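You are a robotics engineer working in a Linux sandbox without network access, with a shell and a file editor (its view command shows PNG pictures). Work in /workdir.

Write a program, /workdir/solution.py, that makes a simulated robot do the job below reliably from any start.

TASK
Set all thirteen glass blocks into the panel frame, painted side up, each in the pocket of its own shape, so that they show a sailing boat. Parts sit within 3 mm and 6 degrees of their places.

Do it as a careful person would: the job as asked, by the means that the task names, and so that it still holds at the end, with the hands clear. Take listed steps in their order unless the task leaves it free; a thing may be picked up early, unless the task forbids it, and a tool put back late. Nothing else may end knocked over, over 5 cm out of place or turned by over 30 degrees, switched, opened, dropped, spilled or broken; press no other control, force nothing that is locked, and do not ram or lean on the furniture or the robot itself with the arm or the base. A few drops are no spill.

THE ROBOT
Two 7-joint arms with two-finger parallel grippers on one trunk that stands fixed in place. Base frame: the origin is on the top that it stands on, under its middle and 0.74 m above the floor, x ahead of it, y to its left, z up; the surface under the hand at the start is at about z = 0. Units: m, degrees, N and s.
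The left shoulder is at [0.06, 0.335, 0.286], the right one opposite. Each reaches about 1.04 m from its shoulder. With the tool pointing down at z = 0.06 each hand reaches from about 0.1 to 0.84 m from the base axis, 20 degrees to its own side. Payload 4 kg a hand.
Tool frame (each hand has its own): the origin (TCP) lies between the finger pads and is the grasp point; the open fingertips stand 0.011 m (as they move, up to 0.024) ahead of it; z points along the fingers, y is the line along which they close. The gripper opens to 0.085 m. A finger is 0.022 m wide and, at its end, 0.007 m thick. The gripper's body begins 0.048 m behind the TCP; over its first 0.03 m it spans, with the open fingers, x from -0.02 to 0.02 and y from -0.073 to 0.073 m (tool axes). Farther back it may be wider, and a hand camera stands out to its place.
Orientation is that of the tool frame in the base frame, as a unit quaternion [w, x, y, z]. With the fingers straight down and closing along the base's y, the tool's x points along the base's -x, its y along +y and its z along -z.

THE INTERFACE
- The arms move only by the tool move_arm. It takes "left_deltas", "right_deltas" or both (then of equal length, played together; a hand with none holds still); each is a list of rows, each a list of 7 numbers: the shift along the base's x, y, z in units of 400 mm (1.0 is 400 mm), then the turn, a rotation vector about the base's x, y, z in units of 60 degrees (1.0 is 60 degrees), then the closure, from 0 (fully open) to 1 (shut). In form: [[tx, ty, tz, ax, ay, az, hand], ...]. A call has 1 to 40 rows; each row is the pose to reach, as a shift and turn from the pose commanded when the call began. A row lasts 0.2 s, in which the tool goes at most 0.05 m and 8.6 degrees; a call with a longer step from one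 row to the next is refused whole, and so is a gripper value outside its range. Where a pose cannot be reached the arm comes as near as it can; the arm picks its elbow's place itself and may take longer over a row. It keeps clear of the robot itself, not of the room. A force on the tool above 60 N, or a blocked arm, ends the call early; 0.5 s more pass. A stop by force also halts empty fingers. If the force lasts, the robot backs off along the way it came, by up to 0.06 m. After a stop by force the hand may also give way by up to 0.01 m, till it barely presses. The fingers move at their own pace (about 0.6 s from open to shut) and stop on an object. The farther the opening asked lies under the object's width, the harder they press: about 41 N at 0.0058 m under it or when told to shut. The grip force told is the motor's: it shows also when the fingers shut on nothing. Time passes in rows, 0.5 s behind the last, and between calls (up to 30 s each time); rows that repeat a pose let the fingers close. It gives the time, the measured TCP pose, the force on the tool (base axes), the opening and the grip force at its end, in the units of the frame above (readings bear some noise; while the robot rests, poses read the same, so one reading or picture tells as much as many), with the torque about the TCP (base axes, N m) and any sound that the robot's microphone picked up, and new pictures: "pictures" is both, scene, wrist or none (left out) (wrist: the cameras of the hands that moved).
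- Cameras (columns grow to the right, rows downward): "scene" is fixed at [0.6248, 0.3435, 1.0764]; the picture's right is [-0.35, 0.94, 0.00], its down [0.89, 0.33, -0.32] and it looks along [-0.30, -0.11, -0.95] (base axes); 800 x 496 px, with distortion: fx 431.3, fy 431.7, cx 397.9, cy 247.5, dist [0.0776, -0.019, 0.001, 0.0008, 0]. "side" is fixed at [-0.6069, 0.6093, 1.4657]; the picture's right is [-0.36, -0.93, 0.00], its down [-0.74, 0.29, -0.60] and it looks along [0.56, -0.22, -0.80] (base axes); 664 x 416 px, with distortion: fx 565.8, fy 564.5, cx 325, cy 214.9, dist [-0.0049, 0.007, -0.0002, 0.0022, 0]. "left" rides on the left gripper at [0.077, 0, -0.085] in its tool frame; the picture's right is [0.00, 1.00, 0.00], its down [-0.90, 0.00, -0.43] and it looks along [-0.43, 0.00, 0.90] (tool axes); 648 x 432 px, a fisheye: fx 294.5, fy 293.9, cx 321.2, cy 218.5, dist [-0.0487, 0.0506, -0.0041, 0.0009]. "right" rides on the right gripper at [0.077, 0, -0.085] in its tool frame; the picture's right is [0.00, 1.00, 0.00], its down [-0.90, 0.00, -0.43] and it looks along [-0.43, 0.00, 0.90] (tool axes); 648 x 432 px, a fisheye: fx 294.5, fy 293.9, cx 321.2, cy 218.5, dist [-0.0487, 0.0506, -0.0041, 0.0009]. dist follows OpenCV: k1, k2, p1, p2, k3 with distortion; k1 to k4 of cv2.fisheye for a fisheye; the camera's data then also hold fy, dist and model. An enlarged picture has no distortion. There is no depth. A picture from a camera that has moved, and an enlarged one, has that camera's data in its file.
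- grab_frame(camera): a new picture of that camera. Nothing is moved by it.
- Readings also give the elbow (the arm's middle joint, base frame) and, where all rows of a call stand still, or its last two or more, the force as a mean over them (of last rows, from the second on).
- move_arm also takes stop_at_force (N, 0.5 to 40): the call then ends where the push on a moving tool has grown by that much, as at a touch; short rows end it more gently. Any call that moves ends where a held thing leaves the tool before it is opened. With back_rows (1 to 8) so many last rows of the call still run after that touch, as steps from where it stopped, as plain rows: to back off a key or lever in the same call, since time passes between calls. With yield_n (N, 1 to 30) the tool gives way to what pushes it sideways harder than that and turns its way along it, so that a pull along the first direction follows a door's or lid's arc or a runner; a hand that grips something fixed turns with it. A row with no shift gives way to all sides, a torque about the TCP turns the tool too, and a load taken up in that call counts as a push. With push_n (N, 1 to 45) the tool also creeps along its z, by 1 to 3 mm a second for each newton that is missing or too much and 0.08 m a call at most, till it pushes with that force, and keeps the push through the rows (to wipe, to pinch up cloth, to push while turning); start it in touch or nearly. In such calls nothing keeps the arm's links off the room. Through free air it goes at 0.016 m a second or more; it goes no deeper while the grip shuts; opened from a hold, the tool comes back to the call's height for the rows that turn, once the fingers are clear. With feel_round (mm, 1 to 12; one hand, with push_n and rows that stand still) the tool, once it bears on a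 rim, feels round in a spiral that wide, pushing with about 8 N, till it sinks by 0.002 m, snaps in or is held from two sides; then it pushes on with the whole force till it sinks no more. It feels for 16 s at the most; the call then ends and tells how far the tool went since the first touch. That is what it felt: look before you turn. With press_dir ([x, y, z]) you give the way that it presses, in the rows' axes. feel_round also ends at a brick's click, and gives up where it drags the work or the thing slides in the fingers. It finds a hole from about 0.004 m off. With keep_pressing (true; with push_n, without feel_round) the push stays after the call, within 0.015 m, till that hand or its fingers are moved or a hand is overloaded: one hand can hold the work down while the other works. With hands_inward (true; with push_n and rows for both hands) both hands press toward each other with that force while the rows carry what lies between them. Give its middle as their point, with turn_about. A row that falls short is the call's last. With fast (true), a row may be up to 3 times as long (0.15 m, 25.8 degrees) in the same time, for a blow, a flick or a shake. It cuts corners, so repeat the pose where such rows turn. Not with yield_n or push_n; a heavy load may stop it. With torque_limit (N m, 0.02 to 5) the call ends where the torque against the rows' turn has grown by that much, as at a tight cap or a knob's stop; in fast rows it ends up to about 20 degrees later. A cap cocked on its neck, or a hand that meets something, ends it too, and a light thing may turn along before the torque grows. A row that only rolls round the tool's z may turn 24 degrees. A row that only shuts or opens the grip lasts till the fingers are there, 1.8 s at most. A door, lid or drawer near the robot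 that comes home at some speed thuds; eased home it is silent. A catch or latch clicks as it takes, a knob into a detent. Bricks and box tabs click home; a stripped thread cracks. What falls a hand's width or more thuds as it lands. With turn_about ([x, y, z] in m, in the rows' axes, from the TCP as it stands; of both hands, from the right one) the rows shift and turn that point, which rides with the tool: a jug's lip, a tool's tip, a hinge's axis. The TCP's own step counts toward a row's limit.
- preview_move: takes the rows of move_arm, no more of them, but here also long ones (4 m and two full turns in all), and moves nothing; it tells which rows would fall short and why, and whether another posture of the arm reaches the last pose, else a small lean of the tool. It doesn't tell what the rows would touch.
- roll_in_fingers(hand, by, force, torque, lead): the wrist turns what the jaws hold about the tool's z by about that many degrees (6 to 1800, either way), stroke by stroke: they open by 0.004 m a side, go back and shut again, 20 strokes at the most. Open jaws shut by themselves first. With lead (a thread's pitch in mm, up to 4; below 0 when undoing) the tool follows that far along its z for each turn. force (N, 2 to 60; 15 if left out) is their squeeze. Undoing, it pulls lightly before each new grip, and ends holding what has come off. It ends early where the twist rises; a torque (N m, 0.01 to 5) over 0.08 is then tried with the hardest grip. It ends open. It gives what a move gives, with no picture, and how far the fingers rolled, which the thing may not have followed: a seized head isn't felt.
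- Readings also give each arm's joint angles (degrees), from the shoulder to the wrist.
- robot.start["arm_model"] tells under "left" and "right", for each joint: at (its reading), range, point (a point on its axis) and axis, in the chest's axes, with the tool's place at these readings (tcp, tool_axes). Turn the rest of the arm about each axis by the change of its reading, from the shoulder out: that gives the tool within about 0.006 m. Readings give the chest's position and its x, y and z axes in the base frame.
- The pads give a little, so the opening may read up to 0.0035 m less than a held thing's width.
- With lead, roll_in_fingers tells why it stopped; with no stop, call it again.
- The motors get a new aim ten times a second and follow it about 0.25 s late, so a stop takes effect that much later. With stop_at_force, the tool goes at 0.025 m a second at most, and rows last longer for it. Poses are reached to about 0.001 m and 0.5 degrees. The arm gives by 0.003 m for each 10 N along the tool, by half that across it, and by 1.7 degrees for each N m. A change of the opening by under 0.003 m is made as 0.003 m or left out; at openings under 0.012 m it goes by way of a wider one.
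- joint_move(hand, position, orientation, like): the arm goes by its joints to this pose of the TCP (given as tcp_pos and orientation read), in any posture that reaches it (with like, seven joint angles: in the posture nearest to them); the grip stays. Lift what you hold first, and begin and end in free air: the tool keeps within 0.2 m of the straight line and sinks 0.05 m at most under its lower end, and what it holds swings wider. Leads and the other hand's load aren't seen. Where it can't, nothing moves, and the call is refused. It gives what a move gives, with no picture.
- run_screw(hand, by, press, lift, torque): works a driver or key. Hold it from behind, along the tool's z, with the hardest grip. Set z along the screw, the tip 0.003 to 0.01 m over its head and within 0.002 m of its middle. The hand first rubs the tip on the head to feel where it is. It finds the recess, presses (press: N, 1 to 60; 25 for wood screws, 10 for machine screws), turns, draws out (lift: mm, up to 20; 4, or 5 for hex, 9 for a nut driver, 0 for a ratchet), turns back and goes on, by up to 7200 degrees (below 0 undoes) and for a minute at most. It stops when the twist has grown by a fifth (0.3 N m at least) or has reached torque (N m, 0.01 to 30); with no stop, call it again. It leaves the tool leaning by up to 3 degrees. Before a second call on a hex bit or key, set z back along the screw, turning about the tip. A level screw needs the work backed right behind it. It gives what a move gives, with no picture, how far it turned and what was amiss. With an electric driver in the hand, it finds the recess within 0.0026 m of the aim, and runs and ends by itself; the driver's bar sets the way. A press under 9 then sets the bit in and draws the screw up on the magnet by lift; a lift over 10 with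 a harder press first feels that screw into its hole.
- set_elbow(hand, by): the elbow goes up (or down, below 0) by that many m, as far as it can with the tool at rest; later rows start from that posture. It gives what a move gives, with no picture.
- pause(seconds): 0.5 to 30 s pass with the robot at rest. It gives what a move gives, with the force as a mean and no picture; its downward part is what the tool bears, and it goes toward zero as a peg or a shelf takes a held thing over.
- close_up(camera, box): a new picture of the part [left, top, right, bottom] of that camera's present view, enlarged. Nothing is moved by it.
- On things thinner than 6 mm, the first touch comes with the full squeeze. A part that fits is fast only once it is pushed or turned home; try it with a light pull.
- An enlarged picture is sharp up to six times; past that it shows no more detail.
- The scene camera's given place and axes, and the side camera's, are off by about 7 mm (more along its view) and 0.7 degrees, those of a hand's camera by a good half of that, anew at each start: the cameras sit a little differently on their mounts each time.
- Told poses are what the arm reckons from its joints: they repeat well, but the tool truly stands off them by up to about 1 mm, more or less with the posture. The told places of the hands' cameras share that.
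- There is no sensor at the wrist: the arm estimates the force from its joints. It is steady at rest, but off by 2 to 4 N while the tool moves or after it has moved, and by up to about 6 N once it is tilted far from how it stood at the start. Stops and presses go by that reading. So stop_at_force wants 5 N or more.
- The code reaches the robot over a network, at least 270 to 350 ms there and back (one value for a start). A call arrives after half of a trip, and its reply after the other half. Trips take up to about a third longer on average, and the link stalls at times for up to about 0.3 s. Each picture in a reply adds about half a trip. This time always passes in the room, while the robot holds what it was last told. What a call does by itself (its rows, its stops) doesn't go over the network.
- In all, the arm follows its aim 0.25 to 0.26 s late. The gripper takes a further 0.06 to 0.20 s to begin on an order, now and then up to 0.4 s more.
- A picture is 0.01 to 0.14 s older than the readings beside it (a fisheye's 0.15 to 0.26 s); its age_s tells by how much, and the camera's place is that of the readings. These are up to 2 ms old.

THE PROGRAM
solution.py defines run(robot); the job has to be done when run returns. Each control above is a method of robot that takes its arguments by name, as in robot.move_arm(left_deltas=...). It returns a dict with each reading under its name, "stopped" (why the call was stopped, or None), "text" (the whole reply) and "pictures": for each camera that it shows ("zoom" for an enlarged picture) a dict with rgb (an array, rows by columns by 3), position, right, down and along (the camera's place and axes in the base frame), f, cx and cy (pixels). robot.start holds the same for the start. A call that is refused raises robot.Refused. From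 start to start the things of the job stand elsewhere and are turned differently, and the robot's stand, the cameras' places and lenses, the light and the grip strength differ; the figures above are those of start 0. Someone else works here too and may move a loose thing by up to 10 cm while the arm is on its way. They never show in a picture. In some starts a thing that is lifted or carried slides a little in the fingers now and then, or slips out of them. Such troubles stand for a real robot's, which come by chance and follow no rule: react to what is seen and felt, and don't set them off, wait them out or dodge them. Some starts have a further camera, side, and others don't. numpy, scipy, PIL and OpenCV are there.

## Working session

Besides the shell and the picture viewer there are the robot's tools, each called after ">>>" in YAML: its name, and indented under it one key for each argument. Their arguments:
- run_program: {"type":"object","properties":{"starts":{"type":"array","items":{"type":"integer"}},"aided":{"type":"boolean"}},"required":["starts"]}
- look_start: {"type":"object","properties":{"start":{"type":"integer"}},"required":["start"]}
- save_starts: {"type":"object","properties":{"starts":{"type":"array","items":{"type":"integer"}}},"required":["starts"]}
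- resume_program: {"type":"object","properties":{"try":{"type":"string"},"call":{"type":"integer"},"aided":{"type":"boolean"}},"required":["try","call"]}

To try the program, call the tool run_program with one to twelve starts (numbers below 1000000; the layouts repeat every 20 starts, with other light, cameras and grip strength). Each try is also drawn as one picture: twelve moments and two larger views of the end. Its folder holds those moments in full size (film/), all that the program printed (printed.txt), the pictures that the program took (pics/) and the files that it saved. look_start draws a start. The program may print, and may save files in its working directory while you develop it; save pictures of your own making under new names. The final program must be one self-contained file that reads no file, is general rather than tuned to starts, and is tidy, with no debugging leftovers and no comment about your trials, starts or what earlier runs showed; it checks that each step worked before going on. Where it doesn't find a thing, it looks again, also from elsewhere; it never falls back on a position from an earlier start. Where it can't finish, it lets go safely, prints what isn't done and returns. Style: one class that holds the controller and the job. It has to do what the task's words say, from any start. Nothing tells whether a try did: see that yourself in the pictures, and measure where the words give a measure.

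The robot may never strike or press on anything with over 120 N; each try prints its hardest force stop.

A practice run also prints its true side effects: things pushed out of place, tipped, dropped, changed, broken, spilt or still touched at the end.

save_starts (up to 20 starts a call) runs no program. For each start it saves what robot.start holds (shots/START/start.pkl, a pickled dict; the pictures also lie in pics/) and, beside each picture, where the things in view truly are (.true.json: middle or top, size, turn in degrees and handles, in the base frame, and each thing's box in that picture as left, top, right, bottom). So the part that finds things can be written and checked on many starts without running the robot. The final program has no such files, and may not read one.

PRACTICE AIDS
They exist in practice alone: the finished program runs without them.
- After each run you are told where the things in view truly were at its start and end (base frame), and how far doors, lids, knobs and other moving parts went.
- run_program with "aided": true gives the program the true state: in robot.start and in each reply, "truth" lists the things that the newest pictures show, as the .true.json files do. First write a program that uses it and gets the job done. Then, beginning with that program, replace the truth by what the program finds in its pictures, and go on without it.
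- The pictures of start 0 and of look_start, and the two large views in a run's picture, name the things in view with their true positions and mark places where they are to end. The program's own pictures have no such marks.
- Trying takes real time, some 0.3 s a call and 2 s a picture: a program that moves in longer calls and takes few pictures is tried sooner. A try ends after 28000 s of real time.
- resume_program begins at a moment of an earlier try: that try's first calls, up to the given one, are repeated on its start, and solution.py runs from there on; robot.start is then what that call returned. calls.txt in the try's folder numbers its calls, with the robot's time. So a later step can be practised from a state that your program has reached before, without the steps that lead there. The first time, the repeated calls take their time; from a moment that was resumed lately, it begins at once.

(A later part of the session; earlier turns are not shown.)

View /tmp/a.png

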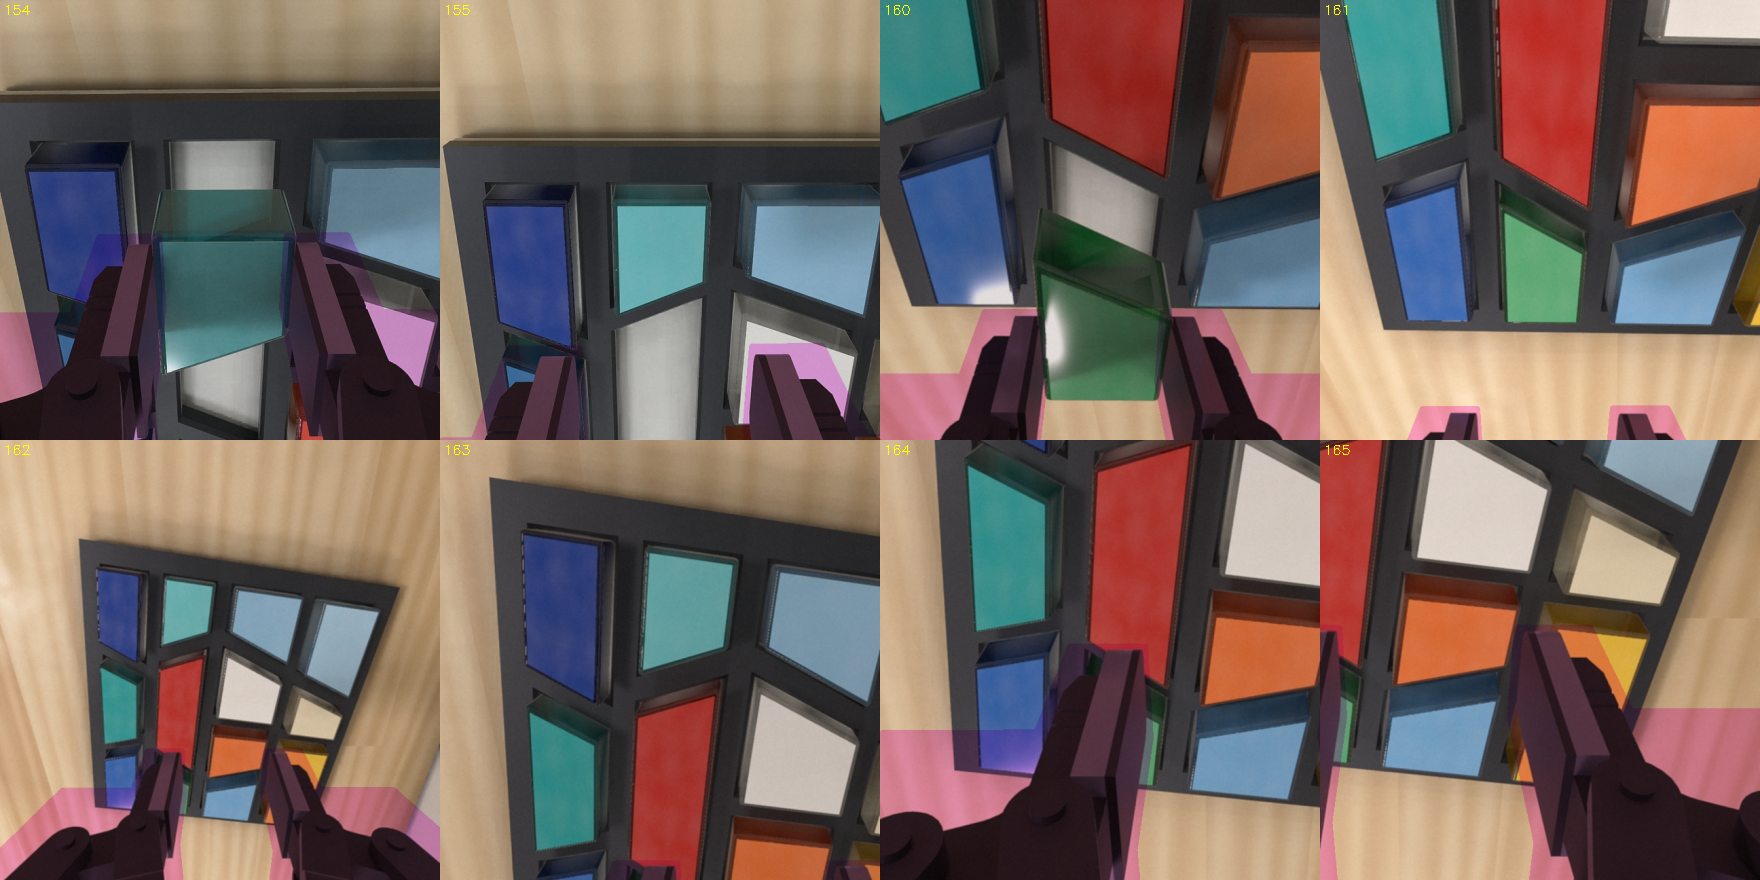

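```bash
cd /workdir/dev; ls -la; wc -l p*.py; cat p0_head.py p1_geo.py p2_cam.py
```

```text
total 224
drwxr-xr-x 2 agent agent  4096 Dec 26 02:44 .
drwxr-xr-x 7 agent agent  4096 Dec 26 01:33 ..
-rw-r--r-- 1 agent agent   840 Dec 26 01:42 ba.npy
-rw-r--r-- 1 agent agent  4783 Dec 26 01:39 ba.py
-rw-r--r-- 1 agent agent   365 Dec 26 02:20 build.py
-rw-r--r-- 1 agent agent   819 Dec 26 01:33 common.py
-rw-r--r-- 1 agent agent 40595 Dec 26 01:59 corr.pkl
-rw-r--r-- 1 agent agent  4722 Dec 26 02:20 hook.py
-rw-r--r-- 1 agent agent   781 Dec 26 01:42 kin0.py
-rw-r--r-- 1 agent agent  1938 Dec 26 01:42 kin1.py
-rw-r--r-- 1 agent agent  1258 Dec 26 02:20 lib.py
-rw-r--r-- 1 agent agent   610 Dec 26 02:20 p0_head.py
-rw-r--r-- 1 agent agent  5862 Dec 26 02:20 p1_geo.py
-rw-r--r-- 1 agent agent  1803 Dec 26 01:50 p2_cam.py
-rw-r--r-- 1 agent agent 11520 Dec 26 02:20 p3_vis.py
-rw-r--r-- 1 agent agent  6267 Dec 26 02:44 p4_det.py
-rw-r--r-- 1 agent agent  9782 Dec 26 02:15 p5_kin.py
-rw-r--r-- 1 agent agent  9645 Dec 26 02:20 p6_plan.py
-rw-r--r-- 1 agent agent 29906 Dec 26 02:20 p7_job.py
-rw-r--r-- 1 agent agent   656 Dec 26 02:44 rl.py
-rw-r--r-- 1 agent agent   671 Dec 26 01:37 show.py
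-rw-r--r-- 1 agent agent   534 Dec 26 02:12 t.py
-rw-r--r-- 1 agent agent   879 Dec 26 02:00 t_col.py
-rw-r--r-- 1 agent agent  1434 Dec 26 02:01 t_det.py
-rw-r--r-- 1 agent agent   699 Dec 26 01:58 t_frame.py
-rw-r--r-- 1 agent agent  2408 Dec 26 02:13 t_paint.py
-rw-r--r-- 1 agent agent  2195 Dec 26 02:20 t_plan.py
-rw-r--r-- 1 agent agent  1645 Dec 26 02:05 t_tab.py
-rw-r--r-- 1 agent agent  1598 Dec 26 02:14 t_tab2.py
-rw-r--r-- 1 agent agent  2820 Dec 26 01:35 xlib.py
   15 p0_head.py
  164 p1_geo.py
   47 p2_cam.py
  227 p3_vis.py
  113 p4_det.py
  173 p5_kin.py
  180 p6_plan.py
  548 p7_job.py
 1467 total
"""Sets thirteen glass blocks into the pockets of a panel frame.

The cameras are calibrated on the frame itself. Each block is then found, gripped by its two
parallel sides, measured in the hand over its pocket and lowered into it. A block that no arm
can carry straight to its pocket is first moved to a free place on the table.
Poses are 4 x 4 matrices in the base frame; lengths are metres and angles radians.
"""
import itertools
from types import SimpleNamespace

import cv2
import numpy as np
from scipy.optimize import least_squares, linear_sum_assignment
from scipy.spatial.transform import Rotation

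# ----------------------------------------------------------------------------- the parts

FRAME_HALF = np.array([0.113, 0.107])
FRAME_TOP = 0.015
POCKET_FLOOR = 0.007
CHAMFER_WIDTH, CHAMFER_DEPTH = 0.0015, 0.002
BLOCK_HEIGHT, PAINT_THICKNESS = 0.022, 0.0003
SEATED_TOP = POCKET_FLOOR + BLOCK_HEIGHT
# Distances from the middle line of a bar of the frame.
POCKET_INSET, BLOCK_INSET, PAINT_INSET = 0.006, 0.0065, 0.0085
# The bars' middle lines in mm: each row's lower and upper y, the lower and upper x of its
# cross bars, and the blocks between them.
PATTERN = (
    (-99, -57, ((-47, -29), (41, 27)), ("navy", "teal", "blue")),
    (-57, -11, ((-43, -63), (33, 59)), ("aqua", "red", "green")),
    (-11, 47, ((-65, -43), (3, 3), (63, 43)), ("left sky", "white", "orange", "right sky")),
    (47, 99, ((-43, -25), (9, 9)), ("pale blue", "cream", "yellow")),
)
PATTERN_HALF_WIDTH = 105
# Each paint's brightness, warmth and greenness (see `tones`), less those of the wooden table.
PAINTS = {
    "navy": (-0.62, -1.18, -0.23), "teal": (-0.34, -1.19, 0.35), "blue": (-0.41, -1.31, -0.07),
    "aqua": (-0.08, -0.89, 0.18), "red": (-0.61, 0.64, -0.48), "green": (-0.25, -0.61, 0.39),
    "left sky": (0.10, -0.77, 0.01), "white": (0.32, -0.35, -0.05), "orange": (-0.27, 0.73, -0.11),
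    "right sky": (-0.01, -0.93, 0.01), "pale blue": (0.14, -0.68, -0.01), "cream": (0.21, -0.18, 0.0),
    "yellow": (-0.17, 0.82, 0.35),
}


# ----------------------------------------------------------------------------- geometry

def pose(position=(0, 0, 0), turn=(0, 0, 0)):
    """The pose with that position and rotation vector."""
    result = np.eye(4)
    result[:3, :3] = cv2.Rodrigues(np.asarray(turn, float))[0]
    result[:3, 3] = position
    return result


def flat_pose(x, y, z, yaw):
    return pose((x, y, z), (0, 0, yaw))


def inverse(a):
    result = np.eye(4)
    result[:3, :3] = a[:3, :3].T
    result[:3, 3] = -a[:3, 3] @ a[:3, :3]
    return result


def apply(a, points):
    return np.asarray(points) @ a[:3, :3].T + a[:3, 3]


def shifted(a, shift):
    result = a.copy()
    result[:3, 3] += shift
    return result


def turn_of(a):
    return Rotation.from_matrix(a[..., :3, :3]).as_rotvec()


def twist_of(a):
    """Position and rotation vector of a pose, as six numbers."""
    return np.r_[a[:3, 3], turn_of(a)]


def yaw_of(a):
    return np.arctan2(a[1, 0] - a[0, 1], a[0, 0] + a[1, 1])


def tilt_of(a):
    return np.arccos(np.clip(a[2, 2], -1, 1))


def levelled(a, z):
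    return flat_pose(a[0, 3], a[1, 3], z, yaw_of(a))


def raised(a, by):
    return shifted(a, (0, 0, by))


def apart(a, b):
    """The distance between two poses, seen from above."""
    return np.linalg.norm(a[:2, 3] - b[:2, 3])


def is_near(a, b, distance, degrees):
    twist = twist_of(inverse(a) @ b)
    return np.linalg.norm(twist[:3]) < distance and np.linalg.norm(twist[3:]) < np.radians(degrees)


def wrap(angle):
    return (angle + np.pi) % (2 * np.pi) - np.pi


def at_height(points, z):
    return np.column_stack([points, np.full(len(points), z)])


def inward_normals(polygon):
    edges = np.roll(polygon, -1, 0) - polygon
    return np.column_stack([-edges[:, 1], edges[:, 0]]) / np.linalg.norm(edges, axis=1)[:, None]


def inset(polygon, by):
    """A convex, anticlockwise polygon with every side moved inward."""
    after = inward_normals(polygon)
    before = np.roll(after, 1, 0)
    return polygon + by * (before + after) / (1 + (before * after).sum(1))[:, None]


def depth_inside(polygon, points):
    """How far points lie inside a convex, anticlockwise polygon; negative outside."""
    normals = inward_normals(polygon)
    return (points[..., :2] @ normals.T - (normals * polygon).sum(1)).min(-1)


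def outline(polygon, spacing, margin):
    """Points along a polygon's sides, with their inward normals and the numbers of their sides."""
    points, normals, sides = [], [], []
    for side, (a, b, normal) in enumerate(zip(polygon, np.roll(polygon, -1, 0), inward_normals(polygon))):
        length = np.linalg.norm(b - a)
        along = np.linspace(margin, length - margin, max(3, round(length / spacing)))
        points.append(a + along[:, None] / length * (b - a))
        normals.append(np.tile(normal, (len(along), 1)))
        sides.append(np.full(len(along), side))
    return np.vstack(points), np.vstack(normals), np.concatenate(sides)


def prism(polygon, low, high):
    return np.vstack([at_height(polygon, low), at_height(polygon, high)])


def ring(middle, radius):
    angles = np.radians(np.arange(0, 360, 30))
    return middle + radius * at_height(np.column_stack([np.cos(angles), np.sin(angles)]), 0)


def make_shapes():
    """Each block's outlines. Its own frame lies in the middle of its painted top, x along its row."""
    shapes = {}
    for row, (low, high, bars, names) in enumerate(PATTERN):
        bars = [(-PATTERN_HALF_WIDTH,) * 2, *bars, (PATTERN_HALF_WIDTH,) * 2]
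        for name, left, right in zip(names, bars, bars[1:]):
            cell = np.array([(left[0], low), (right[0], low), (right[1], high), (left[1], high)]) / 1000
            body = inset(cell, BLOCK_INSET)
            middle = body.mean(0)
            shapes[name] = SimpleNamespace(
                name=name, row=row, body=body - middle, paint=inset(cell, PAINT_INSET) - middle,
                corners=prism(body - middle, -BLOCK_HEIGHT, 0), width=np.ptp(body[:, 1]),
                radius=np.linalg.norm(body - middle, axis=1).max(), pocket=inset(cell, POCKET_INSET),
                tone=np.array(PAINTS[name]), seat=pose((*middle, SEATED_TOP - FRAME_TOP)),
                symmetries=(0, np.pi) if left[0] == left[1] and right[0] == right[1] else (0,))
    return shapes


SHAPES = make_shapes()
# The frame's own frame lies in the middle of its top.
FRAME_OUTLINE = FRAME_HALF * [(-1, -1), (1, -1), (1, 1), (-1, 1)]


# ----------------------------------------------------------------------------- cameras

def told_pose(picture):
    result = np.eye(4)
    axes = np.column_stack([picture["right"], picture["down"], picture["along"]])
    result[:3, :3] = Rotation.from_matrix(axes).as_matrix()
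    result[:3, 3] = picture["position"]
    return result


def lens_of(picture):
    return SimpleNamespace(
        focus=np.array([picture["f"], picture.get("fy", picture["f"])]),
        centre=np.array([picture["cx"], picture["cy"]]), size=np.array(picture["rgb"].shape[1::-1]),
        dist=np.array(picture.get("dist", np.zeros(5)), float), fisheye=picture.get("model") == "fisheye")


def to_pixels(lens, points):
    """Pixels of points given in the camera's frame."""
    x, y, z = np.moveaxis(points, -1, 0)
    k = lens.dist
    if lens.fisheye:
        radius = np.hypot(x, y) + 1e-12
        angle = np.minimum(np.arctan2(radius, z), 1.5)
        square = angle * angle
        scale = angle * (1 + square * (k[0] + square * (k[1] + square * (k[2] + square * k[3])))) / radius
        x, y = x * scale, y * scale
    else:
        z = np.maximum(z, 1e-3)
        x, y = x / z, y / z
        if k.any():
            square = np.minimum(x * x + y * y, 2)
            scale = 1 + square * (k[0] + square * (k[1] + square * k[4]))
            x, y = (x * scale + 2 * k[2] * x * y + k[3] * (square + 2 * x * x),
                    y * scale + 2 * k[3] * x * y + k[2] * (square + 2 * y * y))
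    return np.stack([x, y], -1) * lens.focus + lens.centre


def project(view, points):
    return to_pixels(view.lens, apply(inverse(view.pose), points))


def sample(image, pixels):
    pixels = np.clip(pixels, -100, 5000).astype(np.float32)
    return cv2.remap(image, pixels[..., 0], pixels[..., 1], cv2.INTER_LINEAR)
```

```bash
cd /workdir/dev; cat p3_vis.py p4_det.py
```

```text
# ----------------------------------------------------------------------------- vision

def make_view(picture, correction):
    """A picture with its corrected camera pose, and its colours as logarithms."""
    rgb = np.asarray(picture["rgb"], np.float32)
    view = SimpleNamespace(lens=lens_of(picture), told=told_pose(picture), rgb=rgb, wood=None)
    view.pose = view.told @ correction
    view.log = np.log(cv2.GaussianBlur(rgb, (0, 0), 0.7) + 8)
    view.open = np.ones(rgb.shape[:2], np.uint8)
    if view.lens.fisheye:
        view.open = cv2.erode((rgb.max(2) > 3).astype(np.uint8), np.ones((5, 5), np.uint8))
    return view


def hide(view, corners, margin=3):
    """Marks the part of a view that a convex body covers."""
    local = apply(inverse(view.pose), corners)
    if view.lens.fisheye:
        local = ((local[:, None] + local[None]) / 2).reshape(-1, 3)
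    local = local[local[:, 2] > 0.005]
    if len(local) >= 3:
        hull = cv2.convexHull(np.clip(to_pixels(view.lens, local), -9000, 9000).astype(np.int32))
        cv2.fillConvexPoly(view.open, hull, 0)
        cv2.polylines(view.open, [hull], True, 0, 2 * margin)


def copy_of(view):
    return SimpleNamespace(**{**vars(view), "open": view.open.copy()})


def is_open(view, pixels):
    return sample(view.open, np.atleast_2d(pixels)[None] if pixels.ndim < 3 else pixels) > 0


def top_view(view, low, high, z, step):
    """The view's colours as seen from above on a level plane. Rows run along y, columns along x."""
    xs, ys = np.arange(low[0], high[0], step), np.arange(low[1], high[1], step)
    grid = np.stack([*np.meshgrid(xs, ys), np.full((len(ys), len(xs)), z)], -1).astype(np.float32)
    local = apply(inverse(view.pose).astype(np.float32), grid)
    pixels = to_pixels(view.lens, local)
    seen = (local[..., 2] > 0.3 * np.linalg.norm(local, axis=-1)) & (sample(view.open, pixels) > 0)
    seen &= ((pixels > 1) & (pixels < view.lens.size - 2)).all(-1)
    return SimpleNamespace(log=sample(view.log, pixels), seen=seen, low=np.asarray(low), step=step, z=z,
                           grid=grid)


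def tones(log):
    """Brightness, warmth and greenness of logarithmic colours."""
    red, green, blue = np.moveaxis(log, -1, 0)
    return np.stack([(red + green + blue) / 3, red - blue, green - (red + blue) / 2], -1)


def wood_tone(view):
    """The tones of the table in a view, or None where it shows too little of it."""
    colours = tones(view.log[::4, ::4][view.open[::4, ::4] > 0])
    colours = colours[(colours[:, 0] > 4) & (colours[:, 1] > 0.2) & (colours[:, 1] < 1.1)
                      & (np.abs(colours[:, 2] - 0.05) < 0.2)]
    if len(colours) < 300:
        return None
    warm = np.percentile(colours[:, 1], 80)
    return np.median(colours[np.abs(colours[:, 1] - warm) < 0.1], 0)


def fill(image, polygon, value):
    cv2.fillConvexPoly(image, np.round(polygon * 16).astype(np.int32), value, cv2.LINE_8, 4)


def turned(polygon, angle):
    return polygon @ np.array([[np.cos(angle), np.sin(angle)], [-np.sin(angle), np.cos(angle)]])


def best_match(image, top, draw, radius, angles):
    """Where a drawn pattern answers best in a top view: its score and its pose."""
    half = int(radius / top.step) + 2
    padded = cv2.copyMakeBorder(image, half, half, half, half, cv2.BORDER_CONSTANT, value=0)
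    best = (-np.inf, None)
    for angle in angles:
        pattern = np.zeros((2 * half + 1,) * 2, np.float32)
        draw(pattern, lambda polygon: turned(polygon, angle) / top.step + half)
        for part in (pattern > 0, pattern < 0):
            pattern[part] /= np.abs(pattern[part]).sum()
        _, score, _, place = cv2.minMaxLoc(cv2.matchTemplate(padded, pattern, cv2.TM_CCORR))
        if score > best[0]:
            best = (score, flat_pose(*(top.low + np.array(place) * top.step), top.z, angle))
    return best


def search_frame(view, low, high, angles):
    """The frame's rough pose in a view, from its dark lattice, and how well it stands out (0 to 1)."""
    def draw(pattern, place):
        fill(pattern, place(inset(FRAME_OUTLINE, -0.012)), -1)
        fill(pattern, place(inset(FRAME_OUTLINE, 0.002)), 1)
        for shape in SHAPES.values():
            fill(pattern, place(inset(shape.pocket, 0.002)), -1)

    top = top_view(view, low, high, FRAME_TOP, 0.004)
    dark = np.clip((view.wood[0] - 0.45 - tones(top.log)[..., 0]) / 0.4, 0, 1) - 0.5
    return best_match((dark * top.seen).astype(np.float32), top, draw, 0.18, angles)


def find_edges(view, pixels, across, reach, by_colour):
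    """The sharpest step to a brighter or an even colour along each direction: its offset and its strength."""
    steps = np.arange(-reach - 1.5, reach + 1.6, 0.5)
    along = across[:, ::-1] * [1, -1]
    line = pixels[:, None] + across[:, None] * steps[:, None]
    colours = sum(sample(view.rgb, line + along[:, None] * side) for side in (-2, -1, 0, 1, 2)) / 5
    profile = colours.mean(2)
    if by_colour:
        inner = colours[:, -3:].mean(1, keepdims=True)
        profile = -np.linalg.norm(colours - inner, axis=2)
        if reach > 2.5:
            # Whatever lies beyond the first clear change of colour does not count.
            profile = np.maximum(profile, -0.2 * (inner.max(2) + 20))
            profile = np.minimum.accumulate(profile[:, ::-1], axis=1)[:, ::-1]
    profile = cv2.GaussianBlur(np.ascontiguousarray(profile), (5, 1), 1.0)
    slope = profile[:, 2:] - profile[:, :-2]
    steps = steps[1:-1]
    rows = np.arange(len(slope))
    peak = (slope * (1 - 0.4 * (steps / steps[-1]) ** 2))[:, 1:-1].argmax(1) + 1
    before, at, after = slope[rows, peak - 1], slope[rows, peak], slope[rows, peak + 1]
    offset = steps[peak] + 0.25 * np.clip((before - after) / np.minimum(before - 2 * at + after, -1e-6), -2, 2)
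    return offset, np.where((peak > 1) & (peak < len(steps) - 2), at, 0)


def fit_edges(view, start, edges, spread, reach, contrast, by_colour=False):
    """Refines a thing's pose on edges that get brighter along their normals.

    `edges` gives points, normals and group numbers in the thing's frame for a camera position
    there. `spread` is how far the pose may plausibly lie from `start`, as a twist.
    """
    to_camera, current, spread = inverse(view.pose), start, np.asarray(spread, float)
    fit = SimpleNamespace(pose=start, support=0.0, count=0, error=np.inf, groups={})
    for fraction in (1, 0.7, 0.4, 0.2, 0):
        relative = to_camera @ current
        points, normals, groups = edges(inverse(relative)[:3, 3])
        pixels, stepped, beside = (to_pixels(view.lens, apply(relative, points + 1e-3 * shift))
                                   for shift in (0, normals, np.cross(normals, (0, 0, 1))))
        across = (beside - pixels)[:, ::-1] * [1, -1]
        across /= np.linalg.norm(across, axis=1)[:, None] + 1e-9
        scale = ((stepped - pixels) * across).sum(1) * 1e3
        across *= np.where(scale < 0, -1, 1)[:, None]
        keep = ((pixels > 4) & (pixels < view.lens.size - 5)).all(1) & is_open(view, pixels)[0]
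        if keep.sum() < 12:
            return fit
        points, pixels, across, groups = points[keep], pixels[keep], across[keep], groups[keep]
        window = float(np.clip(fraction * reach * np.median(np.abs(scale[keep])), 2, 40))
        offset, strength = find_edges(view, pixels, across, window, by_colour)
        found, clear = pixels + across * offset[:, None], strength > contrast
        tolerance = max(0.5, window / 5)
        for _ in range(3):
            relative = to_camera @ current
            pixels = to_pixels(view.lens, apply(relative, points))
            miss = ((found - pixels) * across).sum(1)
            nudges = np.concatenate([np.broadcast_to(np.eye(3)[:, None], (3, len(points), 3)),
                                     np.cross(np.eye(3)[:, None], points)]) * 1e-5
            slopes = ((to_pixels(view.lens, apply(relative, points + nudges)) - pixels) * across).sum(-1) * 1e5
            trust = clear / (1 + (miss / tolerance) ** 2) / (2 * tolerance) ** 2
            step = np.linalg.solve((slopes * trust) @ slopes.T + np.diag(spread ** -2),
                                   slopes @ (trust * miss) - twist_of(inverse(start) @ current) / spread ** 2)
            current = current @ pose(step[:3], step[3:])
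    good = clear & (np.abs(miss) < 0.9)
    return SimpleNamespace(
        pose=current, support=good.mean(), count=int(good.sum()),
        error=np.sqrt(np.mean(miss[good] ** 2)) if good.any() else np.inf,
        groups={int(group): float(good[groups == group].mean()) for group in np.unique(groups)})


def fit_frame(view, start, spread, reach, filled=()):
    """The frame's pose from the rims of its empty pockets and from its outer edges."""
    rim = outline(FRAME_OUTLINE, 0.004, 0.006)
    pockets = [outline(shape.pocket, 0.003, 0.004) for name, shape in SHAPES.items() if name not in filled]
    view = copy_of(view)
    for name in filled:
        hide(view, apply(start @ SHAPES[name].seat, prism(inset(SHAPES[name].body, -0.001), -0.014, 0)))

    def edges(camera):
        averted = ((camera[:2] - rim[0]) * rim[1]).sum(1) > 0
        parts = [(at_height(rim[0], 0)[averted], at_height(-rim[1], 0)[averted], rim[2][averted])]
        for points, normals, sides in pockets:
            slant = ((camera[:2] - points) * normals).sum(1) / camera[2]
            at_top = slant < -CHAMFER_WIDTH / CHAMFER_DEPTH
            z = np.where(slant > 0, POCKET_FLOOR - FRAME_TOP, np.where(at_top, 0, -CHAMFER_DEPTH))
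            points = points - CHAMFER_WIDTH * normals * at_top[:, None]
            parts.append((np.column_stack([points, z]), at_height(normals, 0), sides + 4))
        return tuple(np.concatenate(part) for part in zip(*parts))

    return fit_edges(view, start, edges, spread, reach, contrast=8)


def fit_paint(view, shape, start, spread, reach):
    """A block's pose from the edges of its paint."""
    points, normals, sides = outline(shape.paint, 0.0015, 0.002)

    def edges(camera):
        facing = ((camera[:2] - points) * normals).sum(1) < 0
        return np.column_stack([points, -PAINT_THICKNESS * facing]), at_height(normals, 0), sides

    return fit_edges(view, start, edges, spread, reach, contrast=5, by_colour=True)


def is_firm(fit):
    """Whether a fit of the frame rests on edges both along and across its rows."""
    along, across = ([part for group, part in fit.groups.items() if group % 2 == odd] for odd in (0, 1))
    return fit.support > 0.5 and max(along, default=0) > 0.45 and max(across, default=0) > 0.45


def is_whole(fit):
    """Whether a fit of a block has found all four edges of its paint."""
    return len(fit.groups) == 4 and min(fit.groups.values()) > 0.5 and fit.support > 0.8


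def solve_mount(sights, frame):
    """A hand camera's correction and the frame's pose, from sights of it, and the worst sight's miss (1 is usual).

    A sight is the camera's told pose and the frame's pose as seen from the camera.
    """
    def unpack(numbers):
        return pose(numbers[:3], numbers[3:6]), levelled(frame, FRAME_TOP) @ flat_pose(*numbers[6:8], 0, numbers[8])

    def misses(numbers):
        correction, place = unpack(numbers)
        seen = [twist_of(inverse(place) @ told @ correction @ local) for told, local in sights]
        return np.r_[(seen / np.repeat((3e-4, 2e-3), 3)).ravel(), numbers / np.repeat((0.003, 0.008, 0.02), 3)]

    best = least_squares(misses, np.zeros(9), x_scale=1e-3)
    return *unpack(best.x), np.abs(best.fun[:-9]).max()

def colour_gap(colours, tone, brightness=0.3):
    """The squared distance of colours from a paint's tone, in units of its usual scatter."""
    strength = np.hypot(tone[1], tone[2])
    spread = np.array([brightness, 0.04 + 0.1 * strength, 0.03 + 0.05 * strength], np.float32)
    return (((colours - tone.astype(np.float32)) / spread) ** 2).sum(-1)


def search_blocks(view, names, low, high, z=BLOCK_HEIGHT, step=0.002):
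    """Rough sightings of level painted tops at one height: each a name, a pose and a score (0 to 1)."""
    top = top_view(view, low, high, z, step)
    colours = tones(top.log) - view.wood.astype(np.float32)
    core, sightings = 2 * round(0.007 / step) + 1, []
    for name in names:
        shape = SHAPES[name]
        like = np.exp(-colour_gap(colours, shape.tone) / 8) * top.seen
        wide = 2 * round((shape.radius + 0.02) / step) + 1
        inner = cv2.blur(like, (core, core))
        answer = (inner - cv2.blur(like, (wide, wide))) * (inner > 0.45)
        for _ in range(3):
            _, height, _, place = cv2.minMaxLoc(answer)
            if height < 0.25:
                break
            cv2.circle(answer, place, round(1.5 * shape.radius / step), 0, -1)
            sightings.append(match_block(top, colours, shape, np.array(place), core // 2))
    return [sighting for sighting in sightings if sighting.score > 0.3]


def match_block(top, colours, shape, place, core):
    """Lays a shape over the patch of even colour around one place of a top view."""
    def around(half):
        first = np.maximum(place - half, 0)
        return first, np.s_[first[1]:place[1] + half + 1, first[0]:place[0] + half + 1]

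    def draw(pattern, placed):
        fill(pattern, placed(inset(shape.paint, -0.008)), -1)
        fill(pattern, placed(inset(shape.paint, -0.4 * top.step)), 0)
        fill(pattern, placed(inset(shape.paint, 0.6 * top.step)), 1)

    tone = np.median(colours[around(core)[1]].reshape(-1, 3), 0)
    first, window = around(round((2 * shape.radius + 0.01) / top.step))
    like = np.exp(-colour_gap(colours[window], tone, brightness=0.1) / 12)
    like = ((like - 0.5) * top.seen[window]).astype(np.float32)
    patch = SimpleNamespace(low=top.low + first * top.step, step=top.step, z=top.z)
    radius = shape.radius + 0.01
    _, rough = best_match(like, patch, draw, radius, np.radians(np.arange(0, 360, 7.5)))
    score, found = best_match(like, patch, draw, radius, yaw_of(rough) + np.radians([-5, -2.5, 0, 2.5, 5]))
    return SimpleNamespace(name=shape.name, pose=found, score=score - 0.02 * colour_gap(tone, shape.tone))



def share_out(sightings, names):
    """Gives each name the pose of one sighting, so that no place has two names and the scores are highest."""
    spots = []
    for sighting in sorted(sightings, key=lambda each: -each.score):
        spot = next((spot for spot in spots if apart(spot[0].pose, sighting.pose) < 0.028), None)
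        if spot is None:
            spots.append([sighting])
        elif all(each.name != sighting.name for each in spot):
            spot.append(sighting)
    best = {(names.index(each.name), column): each for column, spot in enumerate(spots) for each in spot}
    gains = np.zeros((len(names), len(spots)))
    for cell, sighting in best.items():
        gains[cell] = max(sighting.score - 0.45, 0)
    return {best[cell].name: best[cell].pose
            for cell in zip(*linear_sum_assignment(gains, maximize=True)) if gains[cell] > 0}


def spot_frame(view, middle, radius, angles, filled=()):
    """The best fit of the frame near a point, guessed from its lattice and from the blocks set in it."""
    low, high = middle[:2] - radius - 0.16, middle[:2] + radius + 0.16
    guesses = [search_frame(view, low, high, angles)[1]]
    seen = sorted(search_blocks(view, filled, low, high, SEATED_TOP), key=lambda each: -each.score)
    guesses += [each.pose @ inverse(SHAPES[each.name].seat) for each in seen[:5]]
    fits = [fit_frame(view, guess, (0.01, 0.01, 0.006, 0.01, 0.01, 0.06), 0.008, filled) for guess in guesses]
    return max(fits, key=lambda fit: fit.support * fit.count)


def fit_resting(view, shape, guess):
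    """The exact pose of a block that lies about as guessed, or None."""
    fit = fit_paint(view, shape, guess, (0.004, 0.004, 0.001, 0.008, 0.008, 0.1), 0.003)
    same_plane = abs(fit.pose[2, 3] - guess[2, 3]) < 0.0025 and fit.pose[:3, 2] @ guess[:3, 2] > 0.998
    return fit.pose if is_whole(fit) and same_plane else None


def fits_anyhow(view, shape, middle, radius):
    """Exact poses of a block near a point, which may lean on something or lie on top of it; the best first."""
    leans = [(0, 0, 0)] + [0.35 * np.array((np.cos(way), np.sin(way), 0)) for way in np.radians(np.arange(0, 360, 60))]
    guesses = []
    for z in (0.027, 0.038, 0.051):
        for rough in search_blocks(view, [shape.name], middle[:2] - radius, middle[:2] + radius, z):
            for lean in leans:
                plane, seen = pose(rough.pose[:3, 3], lean), copy_of(view)
                seen.pose = inverse(plane) @ view.pose
                near = np.full(2, shape.radius + 0.02)
                guesses += [(each.score, plane @ each.pose) for each in search_blocks(seen, [shape.name], -near, near, 0)]
    fits = [fit_paint(view, shape, guess, (0.008, 0.008, 0.012, 0.25, 0.25, 0.15), 0.004)
            for _, guess in sorted(guesses, key=lambda each: -each[0])[:25]]
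    return [fit.pose for fit in sorted(fits, key=lambda fit: fit.error / (fit.support + 0.01) ** 4)
            if is_whole(fit) and fit.error < 0.4 and -0.003 < apply(fit.pose, shape.corners)[:, 2].min() < 0.033]


def fit_held(view, shape, guess):
    """The exact pose of a block between the fingers, where it may have slid or swung, or None."""
    view = copy_of(view)
    view.open[:] = 1
    slides = itertools.product((0, -0.006, 0.006), (0, -0.005), np.radians([0, -12, 12, -25, 25, -40, 40]))
    for along, down, swing in sorted(slides, key=lambda slide: np.abs(slide) @ (1, 1, 0.03)):
        start = guess @ pose((along, 0, down - 0.005), (0, swing, 0)) @ pose((0, 0, 0.005))
        fit = fit_paint(view, shape, start, (0.004, 0.0015, 0.004, 0.02, 0.15, 0.02), 0.004)
        if is_whole(fit):
            return fit.pose
    return None
```

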